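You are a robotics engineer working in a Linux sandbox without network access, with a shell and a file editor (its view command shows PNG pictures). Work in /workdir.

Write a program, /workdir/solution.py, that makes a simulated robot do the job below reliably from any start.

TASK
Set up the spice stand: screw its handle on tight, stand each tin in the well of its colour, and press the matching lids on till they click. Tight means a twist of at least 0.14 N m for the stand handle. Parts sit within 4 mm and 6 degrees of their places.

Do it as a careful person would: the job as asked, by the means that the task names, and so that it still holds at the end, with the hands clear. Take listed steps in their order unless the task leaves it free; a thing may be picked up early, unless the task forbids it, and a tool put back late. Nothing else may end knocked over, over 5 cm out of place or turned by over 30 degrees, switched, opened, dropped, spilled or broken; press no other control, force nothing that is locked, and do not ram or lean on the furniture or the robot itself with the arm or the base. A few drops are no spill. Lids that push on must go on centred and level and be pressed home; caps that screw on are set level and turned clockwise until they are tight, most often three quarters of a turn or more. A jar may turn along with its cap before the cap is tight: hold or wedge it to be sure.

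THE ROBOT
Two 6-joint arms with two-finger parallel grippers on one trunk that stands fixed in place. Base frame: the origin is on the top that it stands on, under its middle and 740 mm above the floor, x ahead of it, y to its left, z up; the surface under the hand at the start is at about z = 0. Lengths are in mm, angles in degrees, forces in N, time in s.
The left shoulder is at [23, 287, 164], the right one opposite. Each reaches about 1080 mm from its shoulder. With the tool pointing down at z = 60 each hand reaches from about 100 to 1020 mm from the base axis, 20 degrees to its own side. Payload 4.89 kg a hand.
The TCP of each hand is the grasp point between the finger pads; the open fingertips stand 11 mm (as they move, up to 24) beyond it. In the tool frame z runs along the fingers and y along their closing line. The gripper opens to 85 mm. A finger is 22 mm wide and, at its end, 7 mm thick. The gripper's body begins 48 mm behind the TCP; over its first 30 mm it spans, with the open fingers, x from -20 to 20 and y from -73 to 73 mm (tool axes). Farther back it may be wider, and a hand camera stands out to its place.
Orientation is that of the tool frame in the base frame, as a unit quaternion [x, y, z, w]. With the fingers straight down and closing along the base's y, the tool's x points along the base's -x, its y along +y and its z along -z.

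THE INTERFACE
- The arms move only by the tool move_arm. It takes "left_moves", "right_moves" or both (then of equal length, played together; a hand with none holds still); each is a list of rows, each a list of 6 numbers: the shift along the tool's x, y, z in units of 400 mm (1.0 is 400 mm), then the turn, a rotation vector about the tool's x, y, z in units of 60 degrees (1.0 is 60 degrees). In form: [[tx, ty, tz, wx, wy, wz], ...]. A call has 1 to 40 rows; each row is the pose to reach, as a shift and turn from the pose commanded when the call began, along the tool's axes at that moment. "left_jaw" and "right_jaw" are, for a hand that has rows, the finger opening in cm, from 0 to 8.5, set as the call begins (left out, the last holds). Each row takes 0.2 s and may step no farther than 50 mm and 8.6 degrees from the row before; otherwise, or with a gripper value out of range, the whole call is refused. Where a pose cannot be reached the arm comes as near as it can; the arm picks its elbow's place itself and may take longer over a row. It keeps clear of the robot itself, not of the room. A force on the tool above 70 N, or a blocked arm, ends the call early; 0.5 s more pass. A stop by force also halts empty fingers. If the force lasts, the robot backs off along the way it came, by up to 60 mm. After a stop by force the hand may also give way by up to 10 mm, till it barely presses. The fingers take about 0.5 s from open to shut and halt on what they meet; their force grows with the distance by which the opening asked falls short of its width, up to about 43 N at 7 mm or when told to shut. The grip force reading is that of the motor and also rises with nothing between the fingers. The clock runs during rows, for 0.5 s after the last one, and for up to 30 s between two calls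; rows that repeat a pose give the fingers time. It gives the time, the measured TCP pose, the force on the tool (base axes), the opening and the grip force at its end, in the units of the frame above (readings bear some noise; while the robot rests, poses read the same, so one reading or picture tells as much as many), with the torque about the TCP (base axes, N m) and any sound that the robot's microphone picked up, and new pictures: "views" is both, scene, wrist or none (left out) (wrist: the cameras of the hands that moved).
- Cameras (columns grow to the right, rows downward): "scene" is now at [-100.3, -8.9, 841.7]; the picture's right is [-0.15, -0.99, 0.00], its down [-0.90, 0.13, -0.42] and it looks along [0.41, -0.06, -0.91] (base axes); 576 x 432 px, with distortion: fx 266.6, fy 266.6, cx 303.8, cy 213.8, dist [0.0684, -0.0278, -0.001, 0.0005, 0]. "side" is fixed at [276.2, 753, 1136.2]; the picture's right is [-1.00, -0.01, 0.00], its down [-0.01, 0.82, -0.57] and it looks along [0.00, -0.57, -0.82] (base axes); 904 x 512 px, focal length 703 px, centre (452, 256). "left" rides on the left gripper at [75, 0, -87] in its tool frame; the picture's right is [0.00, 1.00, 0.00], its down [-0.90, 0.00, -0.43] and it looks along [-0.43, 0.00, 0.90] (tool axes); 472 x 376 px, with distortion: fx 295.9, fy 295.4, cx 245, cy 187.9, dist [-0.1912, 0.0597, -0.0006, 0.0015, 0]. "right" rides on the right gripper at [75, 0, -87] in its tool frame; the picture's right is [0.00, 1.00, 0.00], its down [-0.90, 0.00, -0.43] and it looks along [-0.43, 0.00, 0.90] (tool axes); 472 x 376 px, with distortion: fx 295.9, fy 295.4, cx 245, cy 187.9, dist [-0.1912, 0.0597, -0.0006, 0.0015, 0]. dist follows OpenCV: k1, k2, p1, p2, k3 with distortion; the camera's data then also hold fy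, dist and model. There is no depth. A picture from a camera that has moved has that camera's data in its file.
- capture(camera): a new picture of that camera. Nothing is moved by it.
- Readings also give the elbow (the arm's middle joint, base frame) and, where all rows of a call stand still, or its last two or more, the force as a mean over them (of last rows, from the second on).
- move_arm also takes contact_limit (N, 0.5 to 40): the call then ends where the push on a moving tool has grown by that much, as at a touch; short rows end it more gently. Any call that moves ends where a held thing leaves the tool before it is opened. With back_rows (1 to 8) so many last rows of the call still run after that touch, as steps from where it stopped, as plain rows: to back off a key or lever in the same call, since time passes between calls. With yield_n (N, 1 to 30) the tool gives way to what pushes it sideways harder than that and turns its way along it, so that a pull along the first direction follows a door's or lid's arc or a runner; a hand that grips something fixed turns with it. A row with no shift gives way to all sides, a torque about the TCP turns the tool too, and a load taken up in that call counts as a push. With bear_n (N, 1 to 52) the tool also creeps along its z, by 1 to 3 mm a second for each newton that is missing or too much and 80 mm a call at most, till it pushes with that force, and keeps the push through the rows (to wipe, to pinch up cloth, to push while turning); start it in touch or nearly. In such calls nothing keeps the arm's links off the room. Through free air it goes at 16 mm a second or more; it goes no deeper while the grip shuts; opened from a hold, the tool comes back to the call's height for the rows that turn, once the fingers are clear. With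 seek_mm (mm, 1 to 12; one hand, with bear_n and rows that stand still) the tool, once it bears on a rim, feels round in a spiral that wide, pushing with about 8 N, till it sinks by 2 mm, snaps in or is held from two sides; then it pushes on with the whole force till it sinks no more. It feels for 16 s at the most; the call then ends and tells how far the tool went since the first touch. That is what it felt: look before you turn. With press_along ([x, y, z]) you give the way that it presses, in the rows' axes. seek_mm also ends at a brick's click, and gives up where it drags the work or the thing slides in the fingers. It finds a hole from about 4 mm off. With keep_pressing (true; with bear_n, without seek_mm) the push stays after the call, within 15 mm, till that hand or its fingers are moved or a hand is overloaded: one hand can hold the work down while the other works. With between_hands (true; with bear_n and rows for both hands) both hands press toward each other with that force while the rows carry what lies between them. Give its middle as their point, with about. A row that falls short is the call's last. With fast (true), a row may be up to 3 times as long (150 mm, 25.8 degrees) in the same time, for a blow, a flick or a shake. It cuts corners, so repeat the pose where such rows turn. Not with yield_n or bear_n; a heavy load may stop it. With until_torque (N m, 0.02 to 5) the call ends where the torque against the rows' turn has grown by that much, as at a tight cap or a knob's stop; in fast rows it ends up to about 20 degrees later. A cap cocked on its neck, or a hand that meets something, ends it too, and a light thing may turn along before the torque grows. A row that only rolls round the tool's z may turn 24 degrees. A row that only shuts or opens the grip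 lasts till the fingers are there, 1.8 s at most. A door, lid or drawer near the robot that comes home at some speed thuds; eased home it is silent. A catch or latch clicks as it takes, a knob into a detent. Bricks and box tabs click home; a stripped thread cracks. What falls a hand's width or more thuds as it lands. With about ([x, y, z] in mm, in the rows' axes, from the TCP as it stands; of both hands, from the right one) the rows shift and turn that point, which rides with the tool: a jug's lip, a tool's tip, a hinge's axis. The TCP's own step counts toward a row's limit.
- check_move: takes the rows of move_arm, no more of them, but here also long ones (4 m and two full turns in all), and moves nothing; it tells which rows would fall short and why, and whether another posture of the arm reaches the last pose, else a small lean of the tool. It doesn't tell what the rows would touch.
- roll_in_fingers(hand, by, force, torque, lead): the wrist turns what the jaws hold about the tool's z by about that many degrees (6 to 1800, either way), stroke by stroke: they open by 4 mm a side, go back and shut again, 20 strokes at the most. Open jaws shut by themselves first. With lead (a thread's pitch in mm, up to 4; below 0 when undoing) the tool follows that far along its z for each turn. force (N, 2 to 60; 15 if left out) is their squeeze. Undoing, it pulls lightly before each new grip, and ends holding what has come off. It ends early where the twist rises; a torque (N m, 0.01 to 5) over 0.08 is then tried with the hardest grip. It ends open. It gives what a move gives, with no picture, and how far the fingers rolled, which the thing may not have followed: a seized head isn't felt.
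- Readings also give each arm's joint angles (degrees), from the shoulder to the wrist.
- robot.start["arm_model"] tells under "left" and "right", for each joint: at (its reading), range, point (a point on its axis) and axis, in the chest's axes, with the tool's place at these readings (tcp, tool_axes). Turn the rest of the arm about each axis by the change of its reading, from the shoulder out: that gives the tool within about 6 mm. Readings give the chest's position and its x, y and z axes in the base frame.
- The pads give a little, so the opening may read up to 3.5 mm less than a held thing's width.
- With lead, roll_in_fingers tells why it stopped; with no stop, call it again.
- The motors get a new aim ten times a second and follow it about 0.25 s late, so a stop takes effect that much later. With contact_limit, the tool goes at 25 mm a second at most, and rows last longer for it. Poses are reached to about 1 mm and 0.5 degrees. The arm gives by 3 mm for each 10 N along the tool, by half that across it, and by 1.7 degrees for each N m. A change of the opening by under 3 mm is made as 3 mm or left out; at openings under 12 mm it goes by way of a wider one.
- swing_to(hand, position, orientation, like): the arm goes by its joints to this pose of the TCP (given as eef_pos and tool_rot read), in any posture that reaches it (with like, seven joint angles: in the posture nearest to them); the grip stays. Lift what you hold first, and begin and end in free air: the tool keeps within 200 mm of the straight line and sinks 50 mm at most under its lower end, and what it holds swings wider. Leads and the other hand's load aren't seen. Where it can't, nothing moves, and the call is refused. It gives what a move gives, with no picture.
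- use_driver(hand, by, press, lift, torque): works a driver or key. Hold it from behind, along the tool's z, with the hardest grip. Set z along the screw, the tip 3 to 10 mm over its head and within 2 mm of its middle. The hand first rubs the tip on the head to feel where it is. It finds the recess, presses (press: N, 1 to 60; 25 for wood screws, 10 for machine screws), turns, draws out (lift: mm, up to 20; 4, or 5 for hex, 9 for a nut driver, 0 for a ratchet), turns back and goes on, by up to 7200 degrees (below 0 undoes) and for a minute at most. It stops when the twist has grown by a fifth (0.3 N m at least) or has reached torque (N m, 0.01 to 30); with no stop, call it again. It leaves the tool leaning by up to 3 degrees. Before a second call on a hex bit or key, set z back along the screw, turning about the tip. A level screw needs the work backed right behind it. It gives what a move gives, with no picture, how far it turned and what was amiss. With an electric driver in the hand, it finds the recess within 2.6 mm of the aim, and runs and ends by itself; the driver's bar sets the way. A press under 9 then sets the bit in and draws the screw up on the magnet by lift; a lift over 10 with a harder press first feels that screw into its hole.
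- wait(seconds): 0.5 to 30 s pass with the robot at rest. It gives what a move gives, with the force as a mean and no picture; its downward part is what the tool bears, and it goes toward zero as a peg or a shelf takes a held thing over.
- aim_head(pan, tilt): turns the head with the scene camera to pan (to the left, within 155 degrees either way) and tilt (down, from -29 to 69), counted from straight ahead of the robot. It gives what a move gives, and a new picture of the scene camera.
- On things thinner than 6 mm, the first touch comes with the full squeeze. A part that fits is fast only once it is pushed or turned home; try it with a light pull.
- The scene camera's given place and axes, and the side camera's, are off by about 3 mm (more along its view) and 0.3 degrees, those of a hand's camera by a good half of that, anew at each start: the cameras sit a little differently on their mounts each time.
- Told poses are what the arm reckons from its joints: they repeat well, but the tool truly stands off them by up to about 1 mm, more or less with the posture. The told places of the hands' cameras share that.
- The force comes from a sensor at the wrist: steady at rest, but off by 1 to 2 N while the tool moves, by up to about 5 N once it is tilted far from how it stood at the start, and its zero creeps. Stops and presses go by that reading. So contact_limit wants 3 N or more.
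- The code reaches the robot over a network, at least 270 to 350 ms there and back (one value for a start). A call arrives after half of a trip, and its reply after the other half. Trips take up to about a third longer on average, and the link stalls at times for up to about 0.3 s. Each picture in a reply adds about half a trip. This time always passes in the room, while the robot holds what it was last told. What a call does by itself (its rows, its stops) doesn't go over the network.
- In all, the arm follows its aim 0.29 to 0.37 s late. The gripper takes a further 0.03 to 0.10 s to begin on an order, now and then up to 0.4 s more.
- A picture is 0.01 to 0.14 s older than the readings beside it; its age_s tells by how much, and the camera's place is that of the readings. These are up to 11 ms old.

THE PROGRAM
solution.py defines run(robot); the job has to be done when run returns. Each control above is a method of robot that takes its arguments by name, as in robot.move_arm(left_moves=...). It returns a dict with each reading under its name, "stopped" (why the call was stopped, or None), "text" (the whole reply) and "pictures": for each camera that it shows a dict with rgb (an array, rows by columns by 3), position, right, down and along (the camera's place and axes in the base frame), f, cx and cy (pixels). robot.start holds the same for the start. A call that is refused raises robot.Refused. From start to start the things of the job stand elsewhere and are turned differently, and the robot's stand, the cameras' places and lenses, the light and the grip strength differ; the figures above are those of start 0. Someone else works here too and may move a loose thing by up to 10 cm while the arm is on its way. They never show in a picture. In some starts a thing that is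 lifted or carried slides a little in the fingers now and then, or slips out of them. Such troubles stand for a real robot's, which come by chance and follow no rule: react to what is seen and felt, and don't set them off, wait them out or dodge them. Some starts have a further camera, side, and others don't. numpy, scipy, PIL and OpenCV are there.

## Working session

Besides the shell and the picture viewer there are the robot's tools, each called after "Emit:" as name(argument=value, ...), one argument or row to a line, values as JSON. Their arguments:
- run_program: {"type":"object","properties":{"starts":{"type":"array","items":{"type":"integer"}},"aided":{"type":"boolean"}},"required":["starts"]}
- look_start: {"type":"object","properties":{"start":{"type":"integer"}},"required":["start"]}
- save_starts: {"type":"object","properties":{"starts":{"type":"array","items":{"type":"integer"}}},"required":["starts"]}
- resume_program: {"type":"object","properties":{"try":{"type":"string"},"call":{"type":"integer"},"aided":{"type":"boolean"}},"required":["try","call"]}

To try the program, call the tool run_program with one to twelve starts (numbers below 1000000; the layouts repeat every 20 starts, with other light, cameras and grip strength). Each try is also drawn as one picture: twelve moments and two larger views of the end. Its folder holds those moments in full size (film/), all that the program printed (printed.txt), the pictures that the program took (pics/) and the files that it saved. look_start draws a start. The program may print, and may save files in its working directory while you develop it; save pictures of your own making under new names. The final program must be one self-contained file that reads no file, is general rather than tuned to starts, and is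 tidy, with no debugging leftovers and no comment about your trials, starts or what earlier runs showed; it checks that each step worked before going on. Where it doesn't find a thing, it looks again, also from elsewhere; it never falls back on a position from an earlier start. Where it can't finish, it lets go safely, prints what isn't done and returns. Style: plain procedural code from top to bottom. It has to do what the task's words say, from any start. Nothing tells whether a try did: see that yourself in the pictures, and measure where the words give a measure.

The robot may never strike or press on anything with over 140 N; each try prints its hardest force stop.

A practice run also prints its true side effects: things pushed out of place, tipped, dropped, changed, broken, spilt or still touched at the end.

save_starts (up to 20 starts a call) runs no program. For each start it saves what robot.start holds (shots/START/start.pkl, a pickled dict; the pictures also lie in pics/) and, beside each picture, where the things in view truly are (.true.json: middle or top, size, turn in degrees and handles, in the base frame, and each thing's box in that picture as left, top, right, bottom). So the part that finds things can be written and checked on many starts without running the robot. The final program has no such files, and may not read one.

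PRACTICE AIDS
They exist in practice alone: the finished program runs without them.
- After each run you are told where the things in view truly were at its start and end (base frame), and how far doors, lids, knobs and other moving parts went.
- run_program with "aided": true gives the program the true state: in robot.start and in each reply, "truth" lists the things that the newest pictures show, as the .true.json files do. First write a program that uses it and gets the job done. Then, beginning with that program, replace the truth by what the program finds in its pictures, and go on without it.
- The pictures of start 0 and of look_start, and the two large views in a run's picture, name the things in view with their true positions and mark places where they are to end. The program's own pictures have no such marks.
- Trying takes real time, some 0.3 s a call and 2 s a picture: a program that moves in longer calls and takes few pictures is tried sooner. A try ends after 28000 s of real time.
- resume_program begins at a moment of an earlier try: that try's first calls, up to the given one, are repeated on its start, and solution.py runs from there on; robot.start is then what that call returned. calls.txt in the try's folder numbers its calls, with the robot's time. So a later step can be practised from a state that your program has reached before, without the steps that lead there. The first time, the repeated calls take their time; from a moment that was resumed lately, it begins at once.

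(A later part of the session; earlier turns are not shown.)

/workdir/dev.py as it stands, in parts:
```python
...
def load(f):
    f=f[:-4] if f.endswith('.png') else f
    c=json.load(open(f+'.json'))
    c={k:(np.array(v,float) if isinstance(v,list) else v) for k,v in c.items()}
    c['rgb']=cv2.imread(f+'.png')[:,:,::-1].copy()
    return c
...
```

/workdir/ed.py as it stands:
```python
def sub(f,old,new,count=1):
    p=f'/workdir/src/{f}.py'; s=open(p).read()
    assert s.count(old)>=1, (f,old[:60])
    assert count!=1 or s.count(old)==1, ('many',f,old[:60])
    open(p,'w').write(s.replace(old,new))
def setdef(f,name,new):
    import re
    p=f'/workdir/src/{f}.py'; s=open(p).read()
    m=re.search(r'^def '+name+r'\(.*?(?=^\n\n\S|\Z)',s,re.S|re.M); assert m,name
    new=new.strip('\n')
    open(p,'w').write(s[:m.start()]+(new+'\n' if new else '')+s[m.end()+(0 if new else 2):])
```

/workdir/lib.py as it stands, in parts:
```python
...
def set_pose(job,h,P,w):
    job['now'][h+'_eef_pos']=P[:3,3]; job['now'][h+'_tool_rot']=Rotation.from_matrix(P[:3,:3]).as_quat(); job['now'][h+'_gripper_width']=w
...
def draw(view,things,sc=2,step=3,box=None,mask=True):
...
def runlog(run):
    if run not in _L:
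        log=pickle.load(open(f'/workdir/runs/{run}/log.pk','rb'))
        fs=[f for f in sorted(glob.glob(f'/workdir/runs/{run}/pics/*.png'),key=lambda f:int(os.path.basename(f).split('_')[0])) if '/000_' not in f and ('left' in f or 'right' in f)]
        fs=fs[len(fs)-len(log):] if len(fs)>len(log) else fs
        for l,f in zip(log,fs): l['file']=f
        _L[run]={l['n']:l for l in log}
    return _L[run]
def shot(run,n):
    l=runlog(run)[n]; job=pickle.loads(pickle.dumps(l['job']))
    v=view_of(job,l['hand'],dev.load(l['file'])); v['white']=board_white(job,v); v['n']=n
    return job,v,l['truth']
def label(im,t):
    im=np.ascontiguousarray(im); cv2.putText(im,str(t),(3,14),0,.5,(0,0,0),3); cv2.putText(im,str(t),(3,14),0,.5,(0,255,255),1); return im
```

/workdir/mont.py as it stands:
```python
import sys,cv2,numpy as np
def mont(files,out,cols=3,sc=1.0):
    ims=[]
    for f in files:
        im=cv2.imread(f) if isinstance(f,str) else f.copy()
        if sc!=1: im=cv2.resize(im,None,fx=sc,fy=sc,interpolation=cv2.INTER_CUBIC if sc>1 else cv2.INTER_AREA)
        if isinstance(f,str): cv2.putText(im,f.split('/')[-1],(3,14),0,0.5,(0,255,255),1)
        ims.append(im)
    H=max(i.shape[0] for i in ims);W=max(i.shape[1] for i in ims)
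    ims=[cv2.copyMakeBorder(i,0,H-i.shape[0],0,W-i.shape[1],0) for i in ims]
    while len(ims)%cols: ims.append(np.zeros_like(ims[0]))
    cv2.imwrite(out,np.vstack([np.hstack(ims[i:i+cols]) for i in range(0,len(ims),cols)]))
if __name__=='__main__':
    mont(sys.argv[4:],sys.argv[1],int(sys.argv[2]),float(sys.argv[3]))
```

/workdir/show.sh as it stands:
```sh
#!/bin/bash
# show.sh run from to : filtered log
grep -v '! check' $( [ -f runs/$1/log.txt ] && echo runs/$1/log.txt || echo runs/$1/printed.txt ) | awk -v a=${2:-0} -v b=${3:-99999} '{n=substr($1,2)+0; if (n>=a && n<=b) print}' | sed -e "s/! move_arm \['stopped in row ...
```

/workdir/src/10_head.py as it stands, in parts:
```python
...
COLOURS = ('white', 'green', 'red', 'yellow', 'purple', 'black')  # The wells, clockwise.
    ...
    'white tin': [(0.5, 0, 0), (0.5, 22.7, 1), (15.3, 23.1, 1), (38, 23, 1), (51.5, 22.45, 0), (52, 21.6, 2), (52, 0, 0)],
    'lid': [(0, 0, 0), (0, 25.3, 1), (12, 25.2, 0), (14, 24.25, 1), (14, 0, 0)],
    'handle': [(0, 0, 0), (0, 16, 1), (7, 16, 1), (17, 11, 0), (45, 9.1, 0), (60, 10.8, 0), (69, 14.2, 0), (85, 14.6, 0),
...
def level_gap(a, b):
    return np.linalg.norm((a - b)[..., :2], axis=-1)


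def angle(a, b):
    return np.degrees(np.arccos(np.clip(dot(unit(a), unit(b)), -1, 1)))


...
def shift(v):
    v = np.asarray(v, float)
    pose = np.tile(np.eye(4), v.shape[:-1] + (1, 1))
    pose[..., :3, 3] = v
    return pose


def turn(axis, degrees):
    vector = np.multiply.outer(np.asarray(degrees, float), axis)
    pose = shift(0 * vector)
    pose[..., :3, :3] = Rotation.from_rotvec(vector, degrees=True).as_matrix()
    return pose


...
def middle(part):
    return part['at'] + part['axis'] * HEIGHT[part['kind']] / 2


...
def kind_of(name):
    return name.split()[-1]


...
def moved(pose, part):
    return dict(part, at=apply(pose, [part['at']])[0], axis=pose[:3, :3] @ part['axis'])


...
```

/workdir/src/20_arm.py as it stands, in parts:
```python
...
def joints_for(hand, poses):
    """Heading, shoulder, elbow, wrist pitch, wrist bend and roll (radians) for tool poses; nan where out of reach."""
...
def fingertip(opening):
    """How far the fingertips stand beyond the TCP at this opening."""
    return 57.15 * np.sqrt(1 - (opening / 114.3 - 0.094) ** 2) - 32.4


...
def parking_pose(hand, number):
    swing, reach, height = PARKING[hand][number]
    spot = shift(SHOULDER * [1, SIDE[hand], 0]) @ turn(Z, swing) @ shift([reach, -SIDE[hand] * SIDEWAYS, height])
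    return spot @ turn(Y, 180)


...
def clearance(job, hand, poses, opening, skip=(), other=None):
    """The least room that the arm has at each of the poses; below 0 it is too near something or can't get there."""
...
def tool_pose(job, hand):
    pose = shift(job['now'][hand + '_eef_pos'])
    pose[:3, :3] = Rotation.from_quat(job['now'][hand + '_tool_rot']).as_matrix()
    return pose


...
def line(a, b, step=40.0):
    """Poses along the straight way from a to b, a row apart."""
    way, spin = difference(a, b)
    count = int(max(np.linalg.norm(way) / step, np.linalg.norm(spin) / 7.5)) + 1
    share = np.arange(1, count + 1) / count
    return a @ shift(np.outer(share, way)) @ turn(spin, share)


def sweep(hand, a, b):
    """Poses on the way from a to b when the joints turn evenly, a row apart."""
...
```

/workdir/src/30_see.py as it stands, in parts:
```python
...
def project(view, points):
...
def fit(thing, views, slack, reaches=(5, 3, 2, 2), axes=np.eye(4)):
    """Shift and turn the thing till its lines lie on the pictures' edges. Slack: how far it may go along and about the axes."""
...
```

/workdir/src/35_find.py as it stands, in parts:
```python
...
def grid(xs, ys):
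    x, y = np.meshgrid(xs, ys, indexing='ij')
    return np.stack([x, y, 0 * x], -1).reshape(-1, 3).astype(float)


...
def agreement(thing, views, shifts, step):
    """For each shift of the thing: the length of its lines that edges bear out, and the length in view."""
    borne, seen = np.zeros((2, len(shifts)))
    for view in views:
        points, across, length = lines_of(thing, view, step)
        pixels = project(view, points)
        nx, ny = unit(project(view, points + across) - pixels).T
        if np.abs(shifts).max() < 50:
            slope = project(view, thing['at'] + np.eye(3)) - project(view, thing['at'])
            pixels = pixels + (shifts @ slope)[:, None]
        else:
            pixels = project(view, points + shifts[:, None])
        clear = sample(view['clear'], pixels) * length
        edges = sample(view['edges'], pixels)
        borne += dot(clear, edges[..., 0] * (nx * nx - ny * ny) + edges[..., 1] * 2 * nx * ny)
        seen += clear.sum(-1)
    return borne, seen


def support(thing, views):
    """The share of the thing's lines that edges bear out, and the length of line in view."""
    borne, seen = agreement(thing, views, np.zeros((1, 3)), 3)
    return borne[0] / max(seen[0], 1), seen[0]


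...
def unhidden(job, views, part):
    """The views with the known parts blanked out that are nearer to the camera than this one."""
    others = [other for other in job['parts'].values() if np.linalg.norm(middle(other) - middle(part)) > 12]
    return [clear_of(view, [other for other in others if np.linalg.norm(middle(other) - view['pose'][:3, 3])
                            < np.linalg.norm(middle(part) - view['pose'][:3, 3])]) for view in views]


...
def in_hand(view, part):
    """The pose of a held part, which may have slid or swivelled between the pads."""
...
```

```bash
cd /workdir && ./show.sh 018_start54 100 192 | uniq | head -40 | cut -c1-160; grep '! check' runs/018_start54/printed.txt | cut -c1-200 | tail -12
```

```text
[102 163s] examine handle True [525.3,-475.5,46.5] tilt 0,0.59 true [526.0,-474.0,47.0] 0
[104 165s] examine handle True [525.1,-475.5,46.5] tilt 0,0.61 true [526.0,-474.0,47.0] 0
[109 172s] pick handle 0 right 28.8
[112 177s] in hand [-1.3 0.9 -0. ] swivel 0.0 0.53 [360.7,-46.7,150.2] tilt 0
[116 185s] short 0.0 off [-0.5 0.7] F [-1.1,-1.1,-0.8]
[121 282s] ! roll_in_fingers [fingers rolled: 104.0,stopped: the twist at the wrist rose to the torque asked for] [362.7,-46.9,124.4] F [-0.2,0.3,0.5] Mz 0.01 w
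[123 285s] twist 0.24
[124 287s] twist 0.19
[125 288s] twist 0.39
[126 290s] twist 0.63
[129 293s] in place handle True [361.3,-48.1,83.0] tilt 0 0.44 true [362.0,-47.0,83.0] 0
[129 293s] == put_on handle True
[134 301s] examine white tin True [175.7,191.0,26.0] tilt 0,0.62 true [176.0,191.0,26.0] 0
[136 303s] examine white tin True [175.8,191.0,26.0] tilt 0,0.63 true [176.0,191.0,26.0] 0
[141 311s] pick white tin 0 left 45.5
[148 322s] short 0.3 off [-0.1 0.1] F [0.6,-0.2,1.0]
[151 326s] in place white tin True [362.7,24.9,48.0] tilt 0 0.71 true [363.0,25.0,48.0] 0
[151 326s] == put_on white tin True
[153 330s] NO ROUTE right [ 444. -416. 291.] [566. 252. 108.]
[157 341s] examine green tin True [561.9,250.3,23.0] tilt 90,0.71 true [562.0,251.0,23.0] 90
[159 343s] examine green tin True [561.8,250.3,23.0] tilt 90,0.71 true [562.0,251.0,23.0] 90
[164 350s] in hand [-0.5 1.5 -0.1] swivel 0.2 0.8 [561.4,248.8,52.6] tilt 90
[164 350s] pick green tin 90 right 45.2
[169 364s] in hand [ 1.8 -2. -0.2] swivel 0.2 0.83 [524.1,347.6,48.2] tilt 90
[173 373s] set down [525. 347. 93.]
[173 373s] NO ROUTE right [525. 347. 93.] [ 444. -417. 290.]
[175 377s] NO ROUTE right [524. 347. 93.] [ 444. -417. 290.]
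[175 377s] pick green tin 60 FAILED 45.2
[175 377s] NO ROUTE right [524. 347. 93.] [ 444. -417. 290.]
[175 377s] pick green tin 60 FAILED 45.2
[175 377s] NO ROUTE right [524. 347. 93.] [ 444. -417. 290.]
[175 377s] pick green tin 67 FAILED 45.2
[175 377s] NO ROUTE right [524. 347. 93.] [ 444. -417. 290.]
[175 377s] pick green tin 67 FAILED 45.2
[175 377s] NO ROUTE right [524. 347. 93.] [ 444. -417. 290.]
[175 377s] pick green tin 75 FAILED 45.2
[175 377s] NO ROUTE right [524. 347. 93.] [ 444. -417. 290.]
[175 377s] pick green tin 75 FAILED 45.2
[175 377s] NO ROUTE right [524. 347. 93.] [ 444. -417. 290.]
[175 377s] pick green tin 90 FAILED 45.2
```

```bash
cd /workdir && ./show.sh 018_start58 0 222 | grep -v 'examine .* True' | sed 's/NO ROUTE \([a-z]*\) \(\[[^]]*\]\).*/NO ROUTE \1 \2/' | uniq -c | cut -c5-150 | head -90
```

```text
  1 [24 28s] find stand [313. -48. 10.] -270 0.68
  1 [44 61s] NAMING 14 13 missing []
  1 [44 61s] survey True {left: [0.3,-0.9,-3.9,-0.1,0.1,0.2],right: [0.1,-0.1,-4.0,-0.2,0.1,-0.1]} stand [312.9 -46.6 10. ] -270 missing []
  1 [58 96s] pick handle 60 right 20.8
  1 [60 102s] ! move_arm [stopped in row 19 right hand: the held thing left the tool] [394.4,-390.1,90.7] F [-0.4,-0.6,-1.2] Mz -0.02 w 0.0
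  1 [60 102s] set down [ 394. -390. 91.]
  1 [66 108s] NAMING 1 7 missing []
  1 [66 108s] SEARCH handle True [436.2,-299.0,25.0] tilt 90 true [435.0,-298.0,25.0] 91
 19 [66 108s] MAKE ROOM handle
  1 [78 148s] pick white tin 60 right 45.2
  1 [86 148s] NO ROUTE left [ 56. 823. 290.]
  1 [96 174s] set down [256. 221. 72.]
  1 [96 174s] NO ROUTE right [256. 221. 72.]
 11 [98 178s] NO ROUTE right [256. 221. 72.]
  1 [98 178s] pick white tin 0 FAILED 45.2
 12 [98 178s] NO ROUTE right [256. 221. 72.]
  1 [98 178s] pick white tin 0 FAILED 45.2
 12 [98 178s] NO ROUTE right [256. 221. 72.]
  1 [98 178s] pick white tin 60 FAILED 45.2
 12 [98 178s] NO ROUTE right [256. 221. 72.]
  1 [98 178s] pick white tin 60 FAILED 45.2
 12 [98 178s] NO ROUTE right [256. 221. 72.]
  1 [98 178s] pick white tin 45 FAILED 45.2
 12 [98 178s] NO ROUTE right [256. 221. 72.]
  1 [98 178s] pick white tin 45 FAILED 45.2
 12 [98 178s] NO ROUTE right [256. 221. 72.]
  1 [98 178s] pick white tin 30 FAILED 45.2
 12 [98 178s] NO ROUTE right [256. 221. 72.]
  1 [98 178s] pick white tin 30 FAILED 45.2
  1 [98 178s] MAKE ROOM white tin
 12 [98 178s] NO ROUTE right [256. 221. 72.]
  1 [98 178s] pick white tin 0 FAILED 45.2
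 12 [98 178s] NO ROUTE right [256. 221. 72.]
  1 [98 178s] pick white tin 0 FAILED 45.2
 12 [98 178s] NO ROUTE right [256. 221. 72.]
  1 [98 178s] pick white tin 60 FAILED 45.2
 12 [98 178s] NO ROUTE right [256. 221. 72.]
  1 [98 178s] pick white tin 60 FAILED 45.2
 12 [98 178s] NO ROUTE right [256. 221. 72.]
  1 [98 178s] pick white tin 45 FAILED 45.2
 12 [98 178s] NO ROUTE right [256. 221. 72.]
  1 [98 178s] pick white tin 45 FAILED 45.2
 12 [98 178s] NO ROUTE right [256. 221. 72.]
  1 [98 178s] pick white tin 30 FAILED 45.2
 12 [98 178s] NO ROUTE right [256. 221. 72.]
  1 [98 178s] pick white tin 30 FAILED 45.2
  1 [98 178s] MAKE ROOM white tin
 12 [98 178s] NO ROUTE right [256. 221. 72.]
  1 [98 178s] pick white tin 0 FAILED 45.2
 12 [98 178s] NO ROUTE right [256. 221. 72.]
  1 [98 178s] pick green tin 0 FAILED 45.2
 12 [98 178s] NO ROUTE right [256. 221. 72.]
  1 [98 178s] pick green tin 0 FAILED 45.2
 12 [98 178s] NO ROUTE right [256. 221. 72.]
  1 [98 178s] pick green tin 60 FAILED 45.2
 12 [98 178s] NO ROUTE right [256. 221. 72.]
  1 [98 178s] pick green tin 60 FAILED 45.2
 12 [98 178s] NO ROUTE right [256. 221. 72.]
  1 [98 178s] pick green tin 45 FAILED 45.2
 12 [98 178s] NO ROUTE right [256. 221. 72.]
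  1 [98 178s] pick green tin 45 FAILED 45.2
 12 [98 178s] NO ROUTE right [256. 221. 72.]
  1 [98 178s] pick green tin 30 FAILED 45.2
 12 [98 178s] NO ROUTE right [256. 221. 72.]
  1 [98 178s] pick green tin 30 FAILED 45.2
  1 [98 178s] MAKE ROOM green tin
 12 [98 178s] NO ROUTE right [256. 221. 72.]
  1 [98 178s] pick green tin 0 FAILED 45.2
 12 [98 178s] NO ROUTE right [256. 221. 72.]
  1 [98 178s] pick green tin 0 FAILED 45.2
 12 [98 178s] NO ROUTE right [256. 221. 72.]
  1 [98 178s] pick green tin 0 FAILED 45.2
 12 [98 178s] NO ROUTE right [256. 221. 72.]
  1 [98 178s] pick green tin 60 FAILED 45.2
 12 [98 178s] NO ROUTE right [256. 221. 72.]
  1 [98 178s] pick green tin 60 FAILED 45.2
 12 [98 178s] NO ROUTE right [256. 221. 72.]
  1 [98 178s] pick green tin 45 FAILED 45.2
 12 [98 178s] NO ROUTE right [256. 221. 72.]
  1 [98 178s] pick green tin 45 FAILED 45.2
 12 [98 178s] NO ROUTE right [256. 221. 72.]
  1 [98 178s] pick green tin 30 FAILED 45.2
 12 [98 178s] NO ROUTE right [256. 221. 72.]
  1 [98 178s] pick green tin 30 FAILED 45.2
  1 [98 178s] MAKE ROOM green tin
 12 [98 178s] NO ROUTE right [256. 221. 72.]
  1 [98 178s] pick green tin 0 FAILED 45.2
  4 [98 178s] NO ROUTE right [256. 221. 72.]
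  1 [110 222s] pick red tin 75 left 44.8
  1 [119 237s] set down [206. 93. 101.]
```

```bash
cd /workdir && ./show.sh 018_start58 243 268 | cut -c1-200; python3 - <<'E'
exec(open('lib.py').read())
L=runlog('018_start58'); ims=[]
for n in sorted(L):
    if 244<n<264:
        job,v,T=shot('018_start58',n); h=v['hand']; t=T['yellow lid']
        print(n,h,job['now'][h+'_eef_pos'],job['now'][h+'_gripper_width'],job['now'][h+'_grip_force'],t['centre'],t['tilt'])
        ims.append(label(draw(v,[],1,mask=False),n))
cv2.imwrite('v/a.png',np.vstack([np.hstack(ims[0:3]),np.hstack(ims[3:6])]))
E
```

```text
[243 441s] examine yellow lid True [248.1,-299.2,17.0] tilt 0,0.8 true [249.0,-299.0,17.0] 0
[245 444s] examine yellow lid True [248.0,-299.2,17.0] tilt 0,0.79 true [249.0,-299.0,17.0] 0
[250 452s] pick yellow lid 0 left 50.0
[253 455s] in hand [-8.1 -0.3 1.7] swivel 4.5 0.32 [305.5,-119.9,135.0] tilt 4
[255 457s] in hand [-0.8 -0.3 0. ] swivel 0.0 0.34 [312.8,-119.0,90.8] tilt 0
[257 466s] felt round
[257 466s] short -0.6 off [ 1.3 -0. ] F [0.3,0.4,2.3]
[260 470s] in place yellow lid False [313.2,-118.5,70.0] tilt 0 0.21 true [464.0,-130.0,17.0] 176
[262 472s] in place yellow lid True [315.1,-116.6,70.0] tilt 0 0.46 true [464.0,-130.0,17.0] 176
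[267 488s] NO CLICK
[267 488s] == put_on yellow lid FAILED
245 left [248.4, -299.0, 71.6] 69.5 0.2 [249.0, -299.0, 17.0] 0
250 left [247.8, -299.7, 63.7] 50.0 41.2 [248.0, -299.0, 47.0] 0
253 left [313.6, -119.1, 153.7] 49.5 40.0 [314.0, -119.0, 147.0] 1
255 left [320.4, -118.5, 110.1] 49.5 39.8 [321.0, -118.0, 104.0] 4
260 left [321.6, -117.7, 157.8] 61.5 0.2 [464.0, -130.0, 17.0] 176
262 left [322.0, -117.8, 207.6] 61.5 0.0 [464.0, -130.0, 17.0] 176
```

View /workdir/v/a.png

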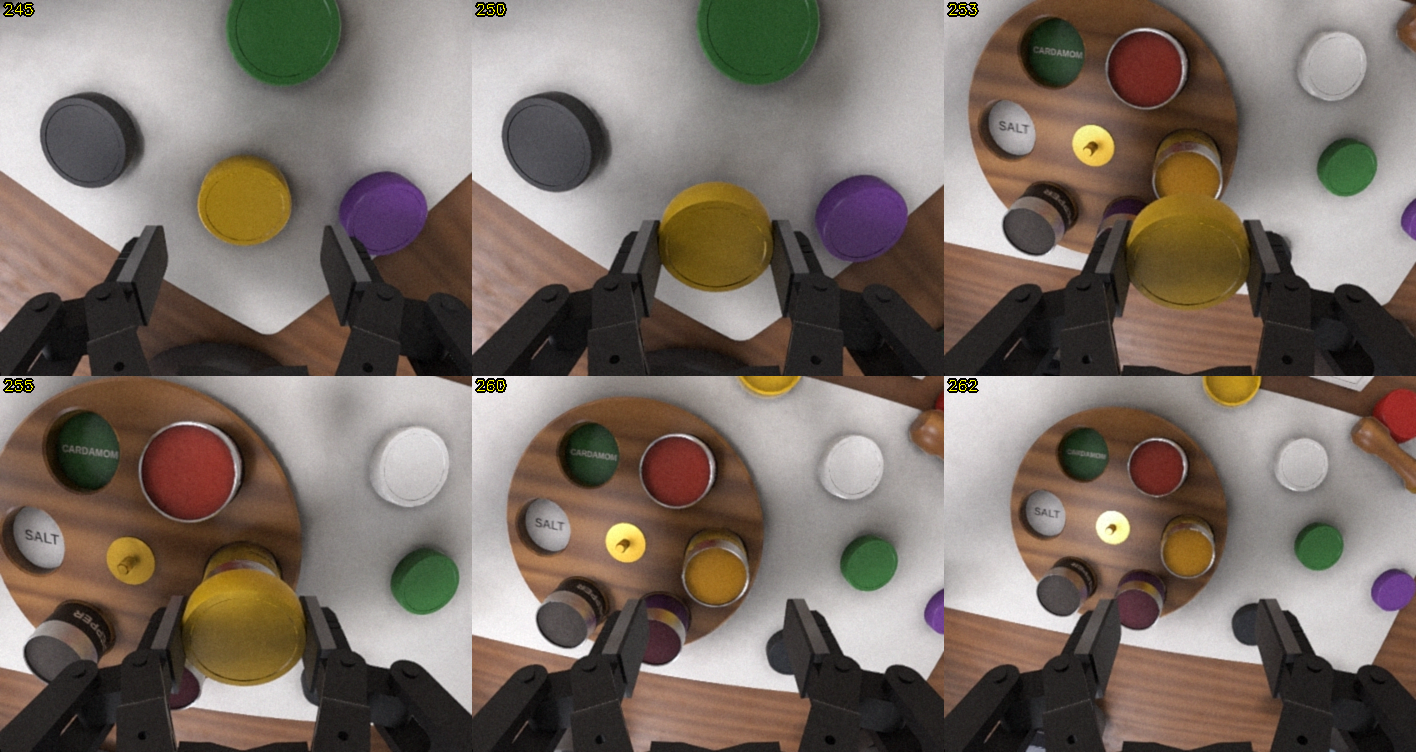

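```bash
cd /workdir && grep '! check' runs/018_start58/printed.txt | sed 's/.*check//' | sed 's/row [0-9, ]*(/(/; s/[0-9]\+\.[0-9]/N/g; s/row [0-9]*/row/' | sort | uniq -c | cut -c1-220; grep '! check' runs/018_start54/printed.txt | sed 's/.*check//' | sed 's/row [0-9, ]*(/(/; s/[0-9]\+\.[0-9]/N/g; s/row [0-9]*/row/' | sort | uniq -c | cut -c1-220;  cat > t_r.py <<'E'
exec(open('lib.py').read())
falls_short=lambda *a: False
for run,n,pos in (('018_start54',175,None),('018_start58',98,None)):
    L=runlog(run); print([k for k in L if abs(k-n)<12]); k=max(m for m in L if m<=n+1); job=L[k]['job']; hand='right'
    P=tool_pose(job,hand); print(k,P[:3,3].round(),P[:3,2].round(2),'joints',np.degrees(joints_for(hand,P)).round(),'left',tool_pose(job,'left')[:3,3].round(), job['held'])
    if job['held']:
        job['load']['right']=None
        P[:3,3]={54:[525,347,93],58:[256,221,72]}[int(run[-2:])]; set_pose(job,hand,P,60)
    goal=parking_pose(hand,0); print(' ends',clearance(job,hand,[P,goal],60).round())
    for h in (0,130,170,220,280,340):
        a,b=(shift(Z*max(h-p[2,3],0))@p for p in (P,goal)); path=np.concatenate([line(P,a),sweep(hand,a,b),line(b,goal)])
        print(' ',h,clearance(job,hand,path,60).round().astype(int).tolist())
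E
python3 t_r.py
```

```text
      6   11: the arm would meet the other arm; short by N mm and N degree
      2   13: the arm would meet the other arm; short by N mm and N degree
[164, 169]
169 [523. 348.  58.] [-0.01  0.   -1.  ] joints [50. 69. 24.  0.  0. 20.] left [ 56. 823. 289.] green tin
 ends [20. 53.]
  0 [20, 35, 51, 37, 25, 11, -4, -24, -35, -52, -42, -45, -44, -41, -35, -25, -12, 5, 22, 20, 21, 25, 31, 40, 53, 53]
  130 [-30, -13, 5, 23, 21, 6, -10, -24, -35, -44, -49, -52, -51, -47, -40, -30, -16, 1, 6, 7, 10, 17, 26, 38, 53, 53]
  170 [-33, -999, 61, 102, 81, 76, 84, 91, 99, 94, 86, 95, 101, 96, 91, 87, 83, 77, 71, 65, 59, 53, 53]
  220 [-19, -999, -999, -999, -3, 99, 98, 94, 93, 94, 85, 77, 79, 88, 84, 81, 78, 74, 71, 67, 64, 60, 57, 53, 53]
  280 [-31, -999, -999, -999, -999, -999, 33, 62, 61, 61, 60, 60, 59, 59, 58, 58, 57, 57, 56, 56, 55, 55, 54, 54, 53, 53]
  340 [-26, -999, -999, -999, -999, -999, -999, -999, -999, 3, 3, 3, 3, 3, 3, 3, 3, 3, 3, 3, 3, 3, 3, 3, 3, 3, 3, 28, 53]
[91, 103, 105]
91 [208. 202.  68.] [-0.81 -0.3  -0.5 ] joints [54. 54. 58. 56. 29. 18.] left [ 56. 823. 290.] white tin
 ends [21. 53.]
  0 [21, 15, 13, 18, 9, 1, -4, -8, -17, -23, -26, -24, -18, -7, 7, 25, 48, 54, 55, 54, 53, 53]
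  130 [41, 54, 45, 38, 24, 12, 4, -1, -4, -14, -19, -21, -19, -12, -2, 12, 30, 48, 48, 52, 51, 53, 53]
  170 [42, 57, 72, 56, 39, 24, 13, 5, 0, -4, -13, -18, -20, -17, -11, 0, 14, 32, 42, 44, 48, 49, 53, 53]
  220 [44, 61, 76, 69, 55, 36, 21, 10, 2, -2, -9, -17, -21, -20, -15, -5, 9, 27, 31, 36, 41, 46, 53, 53]
  280 [43, 59, 75, 76, 42, -18, 3, 24, 18, 5, -5, -11, -17, -26, -32, -33, -30, -23, -11, -1, 4, 12, 23, 31, 40, 53, 53]
  340 [45, 62, 76, 64, 16, -999, -999, 19, 29, 22, 16, 10, 6, 2, -1, -3, -4, -4, -2, 1, 5, 5, 4, 3, 28, 53]
```

```bash
cd /workdir && cat > t_lid.py <<'E'
exec(open('lib.py').read()); exec(open('geo.py').read())
runs=[f'018_start{k}' for k in (41,42,45,50,55,56,58)]+['015_start3','015_start4']
items=[];meta=[]
for run in runs:
    L=runlog(run); first=None
    for n,l in L.items():
        job=l['job']; h=l['hand']
        if not job.get('stand') or n<45: continue
        name=job['held']
        if not name: first=None
        if name and kind_of(name)=='lid':
            if first is None: first=job['load'][h]
            t=l['truth'].get(name); tool=tool_pose(job,h); p=dict(moved(tool,first),name=name)
            if t is None or t['tilt']>2 or angle(p['axis'],Z)>3 or tool[2,2]>-.98 or np.linalg.norm(middle(p)-t['centre'])>3.5: continue
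            meta.append((run,n,name,'hand',p,np.array(t['centre'])))
        elif not name:
            for name,p in job['parts'].items():
                t=l['truth'].get(name)
                if p['kind']!='lid' or t is None or t['tilt']>0 or name in job['placed']: continue
                c=np.array(t['centre']); tool=tool_pose(job,h)
                if level_gap(tool[:3,3],c)>6 or tool[2,3]>125 or np.linalg.norm(c-middle(p))>4: continue
                meta.append((run,n,name,'rest',{'kind':'lid','name':name,'at':c-7*Z,'axis':Z},c))
pickle.dump(meta,open('lid_meta.pk','wb')); print(len(meta))
d=np.array([middle(m[4])-m[5] for m in meta if m[3]=='hand']); print('in-hand prior minus truth',d.mean(0).round(2),d.std(0).round(2),len(d))
res=[]
for run,n,name,how,p,c in meta:
    jb,v,T=shot(run,n); jb['parts'].pop(name,None); vv=unhidden(jb,[v],p) if how=='rest' else [v]
    if how=='hand': p=dict(p,at=p['at']+Z*(c[2]-middle(p)[2])*.5)
    a=fit(p,vv,(5,5,.01,.3,.3,.3)); b=fit(a,vv,(5,5,5,.3,.3,.3),(3,2,2,2))
    res.append((name,how,run,(middle(b)-middle(a))[2],support(a,vv)[0],support(b,vv)[0]))
for how in ('rest','hand'):
    for c in COLOURS:
        r=np.array([x[3:] for x in res if x[0]==c+' lid' and x[1]==how]); print(how,c,len(r),'dz',r[:,0].mean().round(1),r[:,0].std().round(1),'support',np.percentile(r[:,1],[0,50]).round(2),np.percentile(r[:,2],[0,50]).round(2))
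for run in runs: r=np.array([x[3] for x in res if x[2]==run]); print(run,r.mean().round(1),r.std().round(1),end='; ')
E
OMP_NUM_THREADS=1 python3 t_lid.py
```

```text
243
in-hand prior minus truth [ 0.19  0.22 -0.48] [0.74 0.96 0.43] 151
rest white 15 dz 1.9 0.8 support [0.36 0.61] [0.37 0.67]
rest green 16 dz -0.8 0.7 support [0.73 0.8 ] [0.73 0.81]
rest red 12 dz -0.1 0.9 support [0.74 0.8 ] [0.76 0.81]
rest yellow 18 dz 0.5 0.6 support [0.78 0.81] [0.78 0.81]
rest purple 15 dz -0.3 0.8 support [0.74 0.78] [0.74 0.8 ]
rest black 16 dz 0.2 0.4 support [0.67 0.74] [0.67 0.75]
hand white 20 dz 1.6 0.4 support [0.41 0.5 ] [0.47 0.63]
hand green 24 dz 0.8 0.4 support [0.6  0.73] [0.66 0.76]
hand red 20 dz 1.0 0.5 support [0.5  0.71] [0.56 0.75]
hand yellow 31 dz 1.2 0.6 support [0.45 0.7 ] [0.58 0.76]
hand purple 27 dz 1.2 0.8 support [0.54 0.67] [0.61 0.75]
hand black 29 dz 0.8 0.4 support [0.45 0.67] [0.54 0.7 ]
018_start41 0.7 1.1; 018_start42 0.9 0.8; 018_start45 1.0 0.7; 018_start50 0.9 0.7; 018_start55 0.7 0.9; 018_start56 0.7 0.7; 018_start58 0.4 0.5; 015_start3 0.6 1.2; 015_start4 0.8 1.1; 
```

```bash
cd /workdir && cat > e4.py <<'E'
exec(open('ed.py').read())
sub('10_head',"'lid': [(0, 0, 0), (0, 25.3, 1), (12, 25.2, 0), (14, 24.25, 1), (14, 0, 0)]","'lid': [(0, 0, 0), (0, 25.5, 1), (12, 25.45, 0), (14, 24.45, 1), (14, 0, 0)]")
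sub('35_find','''            slope = project(view, thing['at'] + np.eye(3)) - project(view, thing['at'])
            pixels = pixels + (shifts @ slope)[:, None]
''','''            pixels = pixels + np.tensordot(shifts, project(view, points + np.eye(3)[:, None]) - pixels, 1)
''')
E
python3 e4.py; cat > mk_hand.py <<'E'
exec(open('lib.py').read())
runs=sorted(os.path.basename(d) for d in glob.glob('runs/01[58]_start*'))+sys.argv[1:]
meta=[]
for run in runs:
    L=runlog(run); first=None
    for n,l in L.items():
        job=l['job']; h=l['hand']; name=job['held']
        if not name: first=None; continue
        if first is None: first=job['load'][h]
        t=l['truth'].get(name); tool=tool_pose(job,h); p=dict(moved(tool,first),name=name)
        if t is None: continue
        e=np.linalg.norm(middle(p)-t['centre']); dt=abs(angle(p['axis'],Z)-t['tilt'])
        if e>3.5 or dt>3: print('slid',run,n,name,(tool[:3,:3].T@(t['centre']-middle(p))).round(1),round(angle(p['axis'],Z)),t['tilt'],'slant',round(angle(p['axis'],-tool[:3,2]))); continue
        meta.append((run,n,name,p))
pickle.dump(meta,open('hand_meta.pk','wb')); print(len(meta))
E
python3 mk_hand.py; cat > t_hand.py <<'E'
exec(open('lib.py').read())
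from multiprocessing import Pool
cv2.setNumThreads(1)
meta=pickle.load(open('hand_meta.pk','rb'))
def one(k):
    run,n,name,p=meta[k]; rng=np.random.default_rng(k); jb,v,T=shot(run,n); tool=v['tool']
    base=fit(p,[v],(2,1,.15,.15,.2,.2),axes=tool); out=[]; t0=time.time()
    for j in range(3):
        d=np.array([rng.uniform(-10,10),0,rng.uniform(-11,11)])*(j>0); sw=rng.uniform(-20,20)*(j>1)
        piv=tool@shift([0,0,fingertip(v['opening'])-8]); q=moved(piv@shift(d)@turn(Y,sw)@np.linalg.inv(piv),p)
        r=in_hand(v,q); r=r[0] if isinstance(r,tuple) else r
        out.append((np.linalg.norm(r['at']-base['at']),angle(r['axis'],base['axis']),support(r,[v])[0]))
    return (name,round(angle(p['axis'],-tool[:3,2]),-1),run,n,np.array(out),support(base,[v])[0],(time.time()-t0)/3)
with Pool(2) as P: R=P.map(one,range(0,len(meta),int(sys.argv[1]) if len(sys.argv)>1 else 1))
pickle.dump(R,open('hand_res.pk','wb'))
groups={}
for r in R: groups.setdefault((('white ' if 'white' in r[0] else '')+kind_of(r[0]),r[1]>25),[]).append(r)
for g,rs in sorted(groups.items()):
    o=np.array([r[4] for r in rs]); print(g,len(rs),'support',np.percentile([r[5] for r in rs],[0,10,50]).round(2),'err>2.5:',(o[...,0]>2.5).sum(0),'err>5:',(o[...,0]>5).sum(0),'ang>4:',(o[...,1]>4).sum(0),'median',np.median(o[...,0],0).round(1))
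print('time',np.mean([r[6] for r in R]))
E
OMP_NUM_THREADS=1 python3 t_hand.py
```

```text
slid 015_start3 409 yellow lid [2.6 0.4 2.3] 0 1 slant 60
slid 015_start4 131 white tin [ 3.  -0.4  3.7] 0 0 slant 45
slid 015_start4 134 white tin [ 3.4 -0.2  3.8] 7 7 slant 45
slid 015_start4 232 white tin [ 0.9 -0.  -0.6] 4 7 slant 0
slid 015_start4 234 white tin [-0.   0.1 -1. ] 5 1 slant 0
slid 015_start4 241 white tin [  5.5   0.1 -21.7] 3 1 slant 0
slid 018_start41 328 white lid [-4.  -0.   7.4] 10 1 slant 0
slid 018_start41 331 white lid [-3.6  0.3  6.6] 5 15 slant 0
slid 018_start41 333 white lid [-3.6  0.4  6.4] 5 15 slant 0
slid 018_start41 339 white lid [-3.7 -0.   7.2] 6 16 slant 0
slid 018_start41 341 white lid [-3.7  0.1  6.6] 5 15 slant 0
slid 018_start41 472 purple lid [-1.7 -0.   3.4] 5 0 slant 30
slid 018_start41 475 purple lid [-1.8  0.1  3.2] 0 5 slant 30
slid 018_start42 308 red lid [ 0.9 -0.1 -0.6] 18 21 slant 0
slid 018_start42 311 red lid [-0.2 -0.1 -0.7] 0 4 slant 0
slid 018_start42 313 red lid [ 0.4 -0.4 -0.4] 1 4 slant 0
slid 018_start50 293 green lid [ 2.2  0.4 -5.2] 0 0 slant 0
slid 018_start50 295 green lid [ 2.7  0.1 -4.9] 5 5 slant 0
slid 018_start58 253 yellow lid [  0.2  -0.  -10.4] 0 1 slant 0
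slid 018_start58 255 yellow lid [  0.   -0.4 -11. ] 4 4 slant 0
500
('handle', np.False_) 33 support [0.41 0.47 0.54] err>2.5: [0 9 5] err>5: [0 5 3] ang>4: [0 1 1] median [0.  1.7 1.5]
('handle', np.True_) 31 support [0.44 0.52 0.6 ] err>2.5: [1 8 7] err>5: [0 5 4] ang>4: [0 4 3] median [0.  1.8 2. ]
('lid', np.False_) 148 support [0.44 0.6  0.72] err>2.5: [ 0 52 64] err>5: [ 0 22 46] ang>4: [ 0 47 61] median [0.  1.7 1.6]
('lid', np.True_) 7 support [0.68 0.7  0.8 ] err>2.5: [0 6 6] err>5: [0 5 4] ang>4: [0 4 4] median [ 0.  11.   9.2]
('tin', np.False_) 163 support [0.62 0.68 0.73] err>2.5: [14 29 44] err>5: [0 0 8] ang>4: [0 0 4] median [0.  1.8 1.9]
('tin', np.True_) 14 support [0.6  0.63 0.73] err>2.5: [1 2 4] err>5: [0 2 2] ang>4: [0 1 1] median [0.  0.7 1. ]
('white lid', np.False_) 24 support [0.46 0.5  0.55] err>2.5: [ 3 17 18] err>5: [ 0  6 13] ang>4: [ 0  5 11] median [0.  3.6 5.1]
('white tin', np.False_) 70 support [0.3  0.52 0.66] err>2.5: [ 8 20 30] err>5: [ 1 11 15] ang>4: [2 9 7] median [0.  1.9 2.3]
('white tin', np.True_) 10 support [0.46 0.47 0.61] err>2.5: [ 0  9 10] err>5: [0 7 6] ang>4: [0 5 6] median [0.  7.4 6.2]
time 0.018574732303619383
```

```bash
cd /workdir && cat > e5.py <<'E'
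exec(open('ed.py').read())
setdef('35_find','in_hand','''
def in_hand(view, part):
    """The pose of a held part, which may have slid or swivelled between the pads."""
    tool, near = view['tool'], np.arange(-15, 15.1, 1.5)
    shifts = grid(near, near)[:, [0, 2, 1]] @ tool[:3, :3].T
    pads = tool @ shift(Z * (fingertip(view['opening']) - 8))
    soft = [dict(view, edges=cv2.GaussianBlur(view['edges'], (0, 0), 1.5))]
    guesses = []
    for swivel in range(-28, 29, 4):
        guess = moved(pads @ turn(Y, swivel) @ np.linalg.inv(pads), part)
        borne, seen = agreement(guess, soft, shifts, 3)
        score = (borne - 0.1 * seen).reshape(len(near), 3, -1)
        for band in range(3):
            best = shifts.reshape(len(near), 3, -1, 3)[:, band].reshape(-1, 3)[score[:, band].argmax()]
            guesses.append((score[:, band].max(), dict(guess, at=guess['at'] + best)))
    guesses = sorted(guesses, key=lambda guess: -guess[0])[:12]
    choices = [fit(guess, [view], (4, 0.7, 4, 0.3, 4, 0.3), (3, 2, 2), tool) for _, guess in guesses]
    choices.append(fit(part, [view], (2, 1, 0.5, 0.15, 0.2, 0.2), axes=tool))
    worth = [support(choice, [view])[0] - 0.002 * angle(choice['axis'], part['axis']) for choice in choices]
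    worth[-1] += 0.06
    return choices[int(np.argmax(worth))]
''')
E
python3 e5.py; OMP_NUM_THREADS=1 python3 t_hand.py
```

```text
('handle', np.False_) 33 support [0.41 0.47 0.54] err>2.5: [0 2 5] err>5: [0 0 0] ang>4: [0 0 0] median [0.3 1.5 1.6]
('handle', np.True_) 31 support [0.44 0.52 0.6 ] err>2.5: [1 4 7] err>5: [0 0 0] ang>4: [0 0 0] median [0.2 1.2 2. ]
('lid', np.False_) 148 support [0.44 0.6  0.72] err>2.5: [ 3  8 13] err>5: [0 0 4] ang>4: [1 2 8] median [0.4 1.  0.9]
('lid', np.True_) 7 support [0.68 0.7  0.8 ] err>2.5: [0 3 3] err>5: [0 2 1] ang>4: [0 0 2] median [0.9 1.8 2.5]
('tin', np.False_) 163 support [0.62 0.68 0.73] err>2.5: [ 5 32 26] err>5: [0 0 0] ang>4: [0 0 0] median [0.5 1.8 1.7]
('tin', np.True_) 14 support [0.6  0.63 0.73] err>2.5: [1 1 1] err>5: [0 1 0] ang>4: [0 0 0] median [0.3 0.6 0.6]
('white lid', np.False_) 24 support [0.46 0.5  0.55] err>2.5: [ 1  9 13] err>5: [1 2 4] ang>4: [0 1 3] median [0.7 2.1 2.8]
('white tin', np.False_) 70 support [0.3  0.52 0.66] err>2.5: [7 9 8] err>5: [1 0 1] ang>4: [2 2 2] median [1.  1.7 1.7]
('white tin', np.True_) 10 support [0.46 0.47 0.61] err>2.5: [0 3 5] err>5: [0 2 3] ang>4: [0 3 4] median [0.7 1.6 2.7]
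time 0.06173133373260498
```

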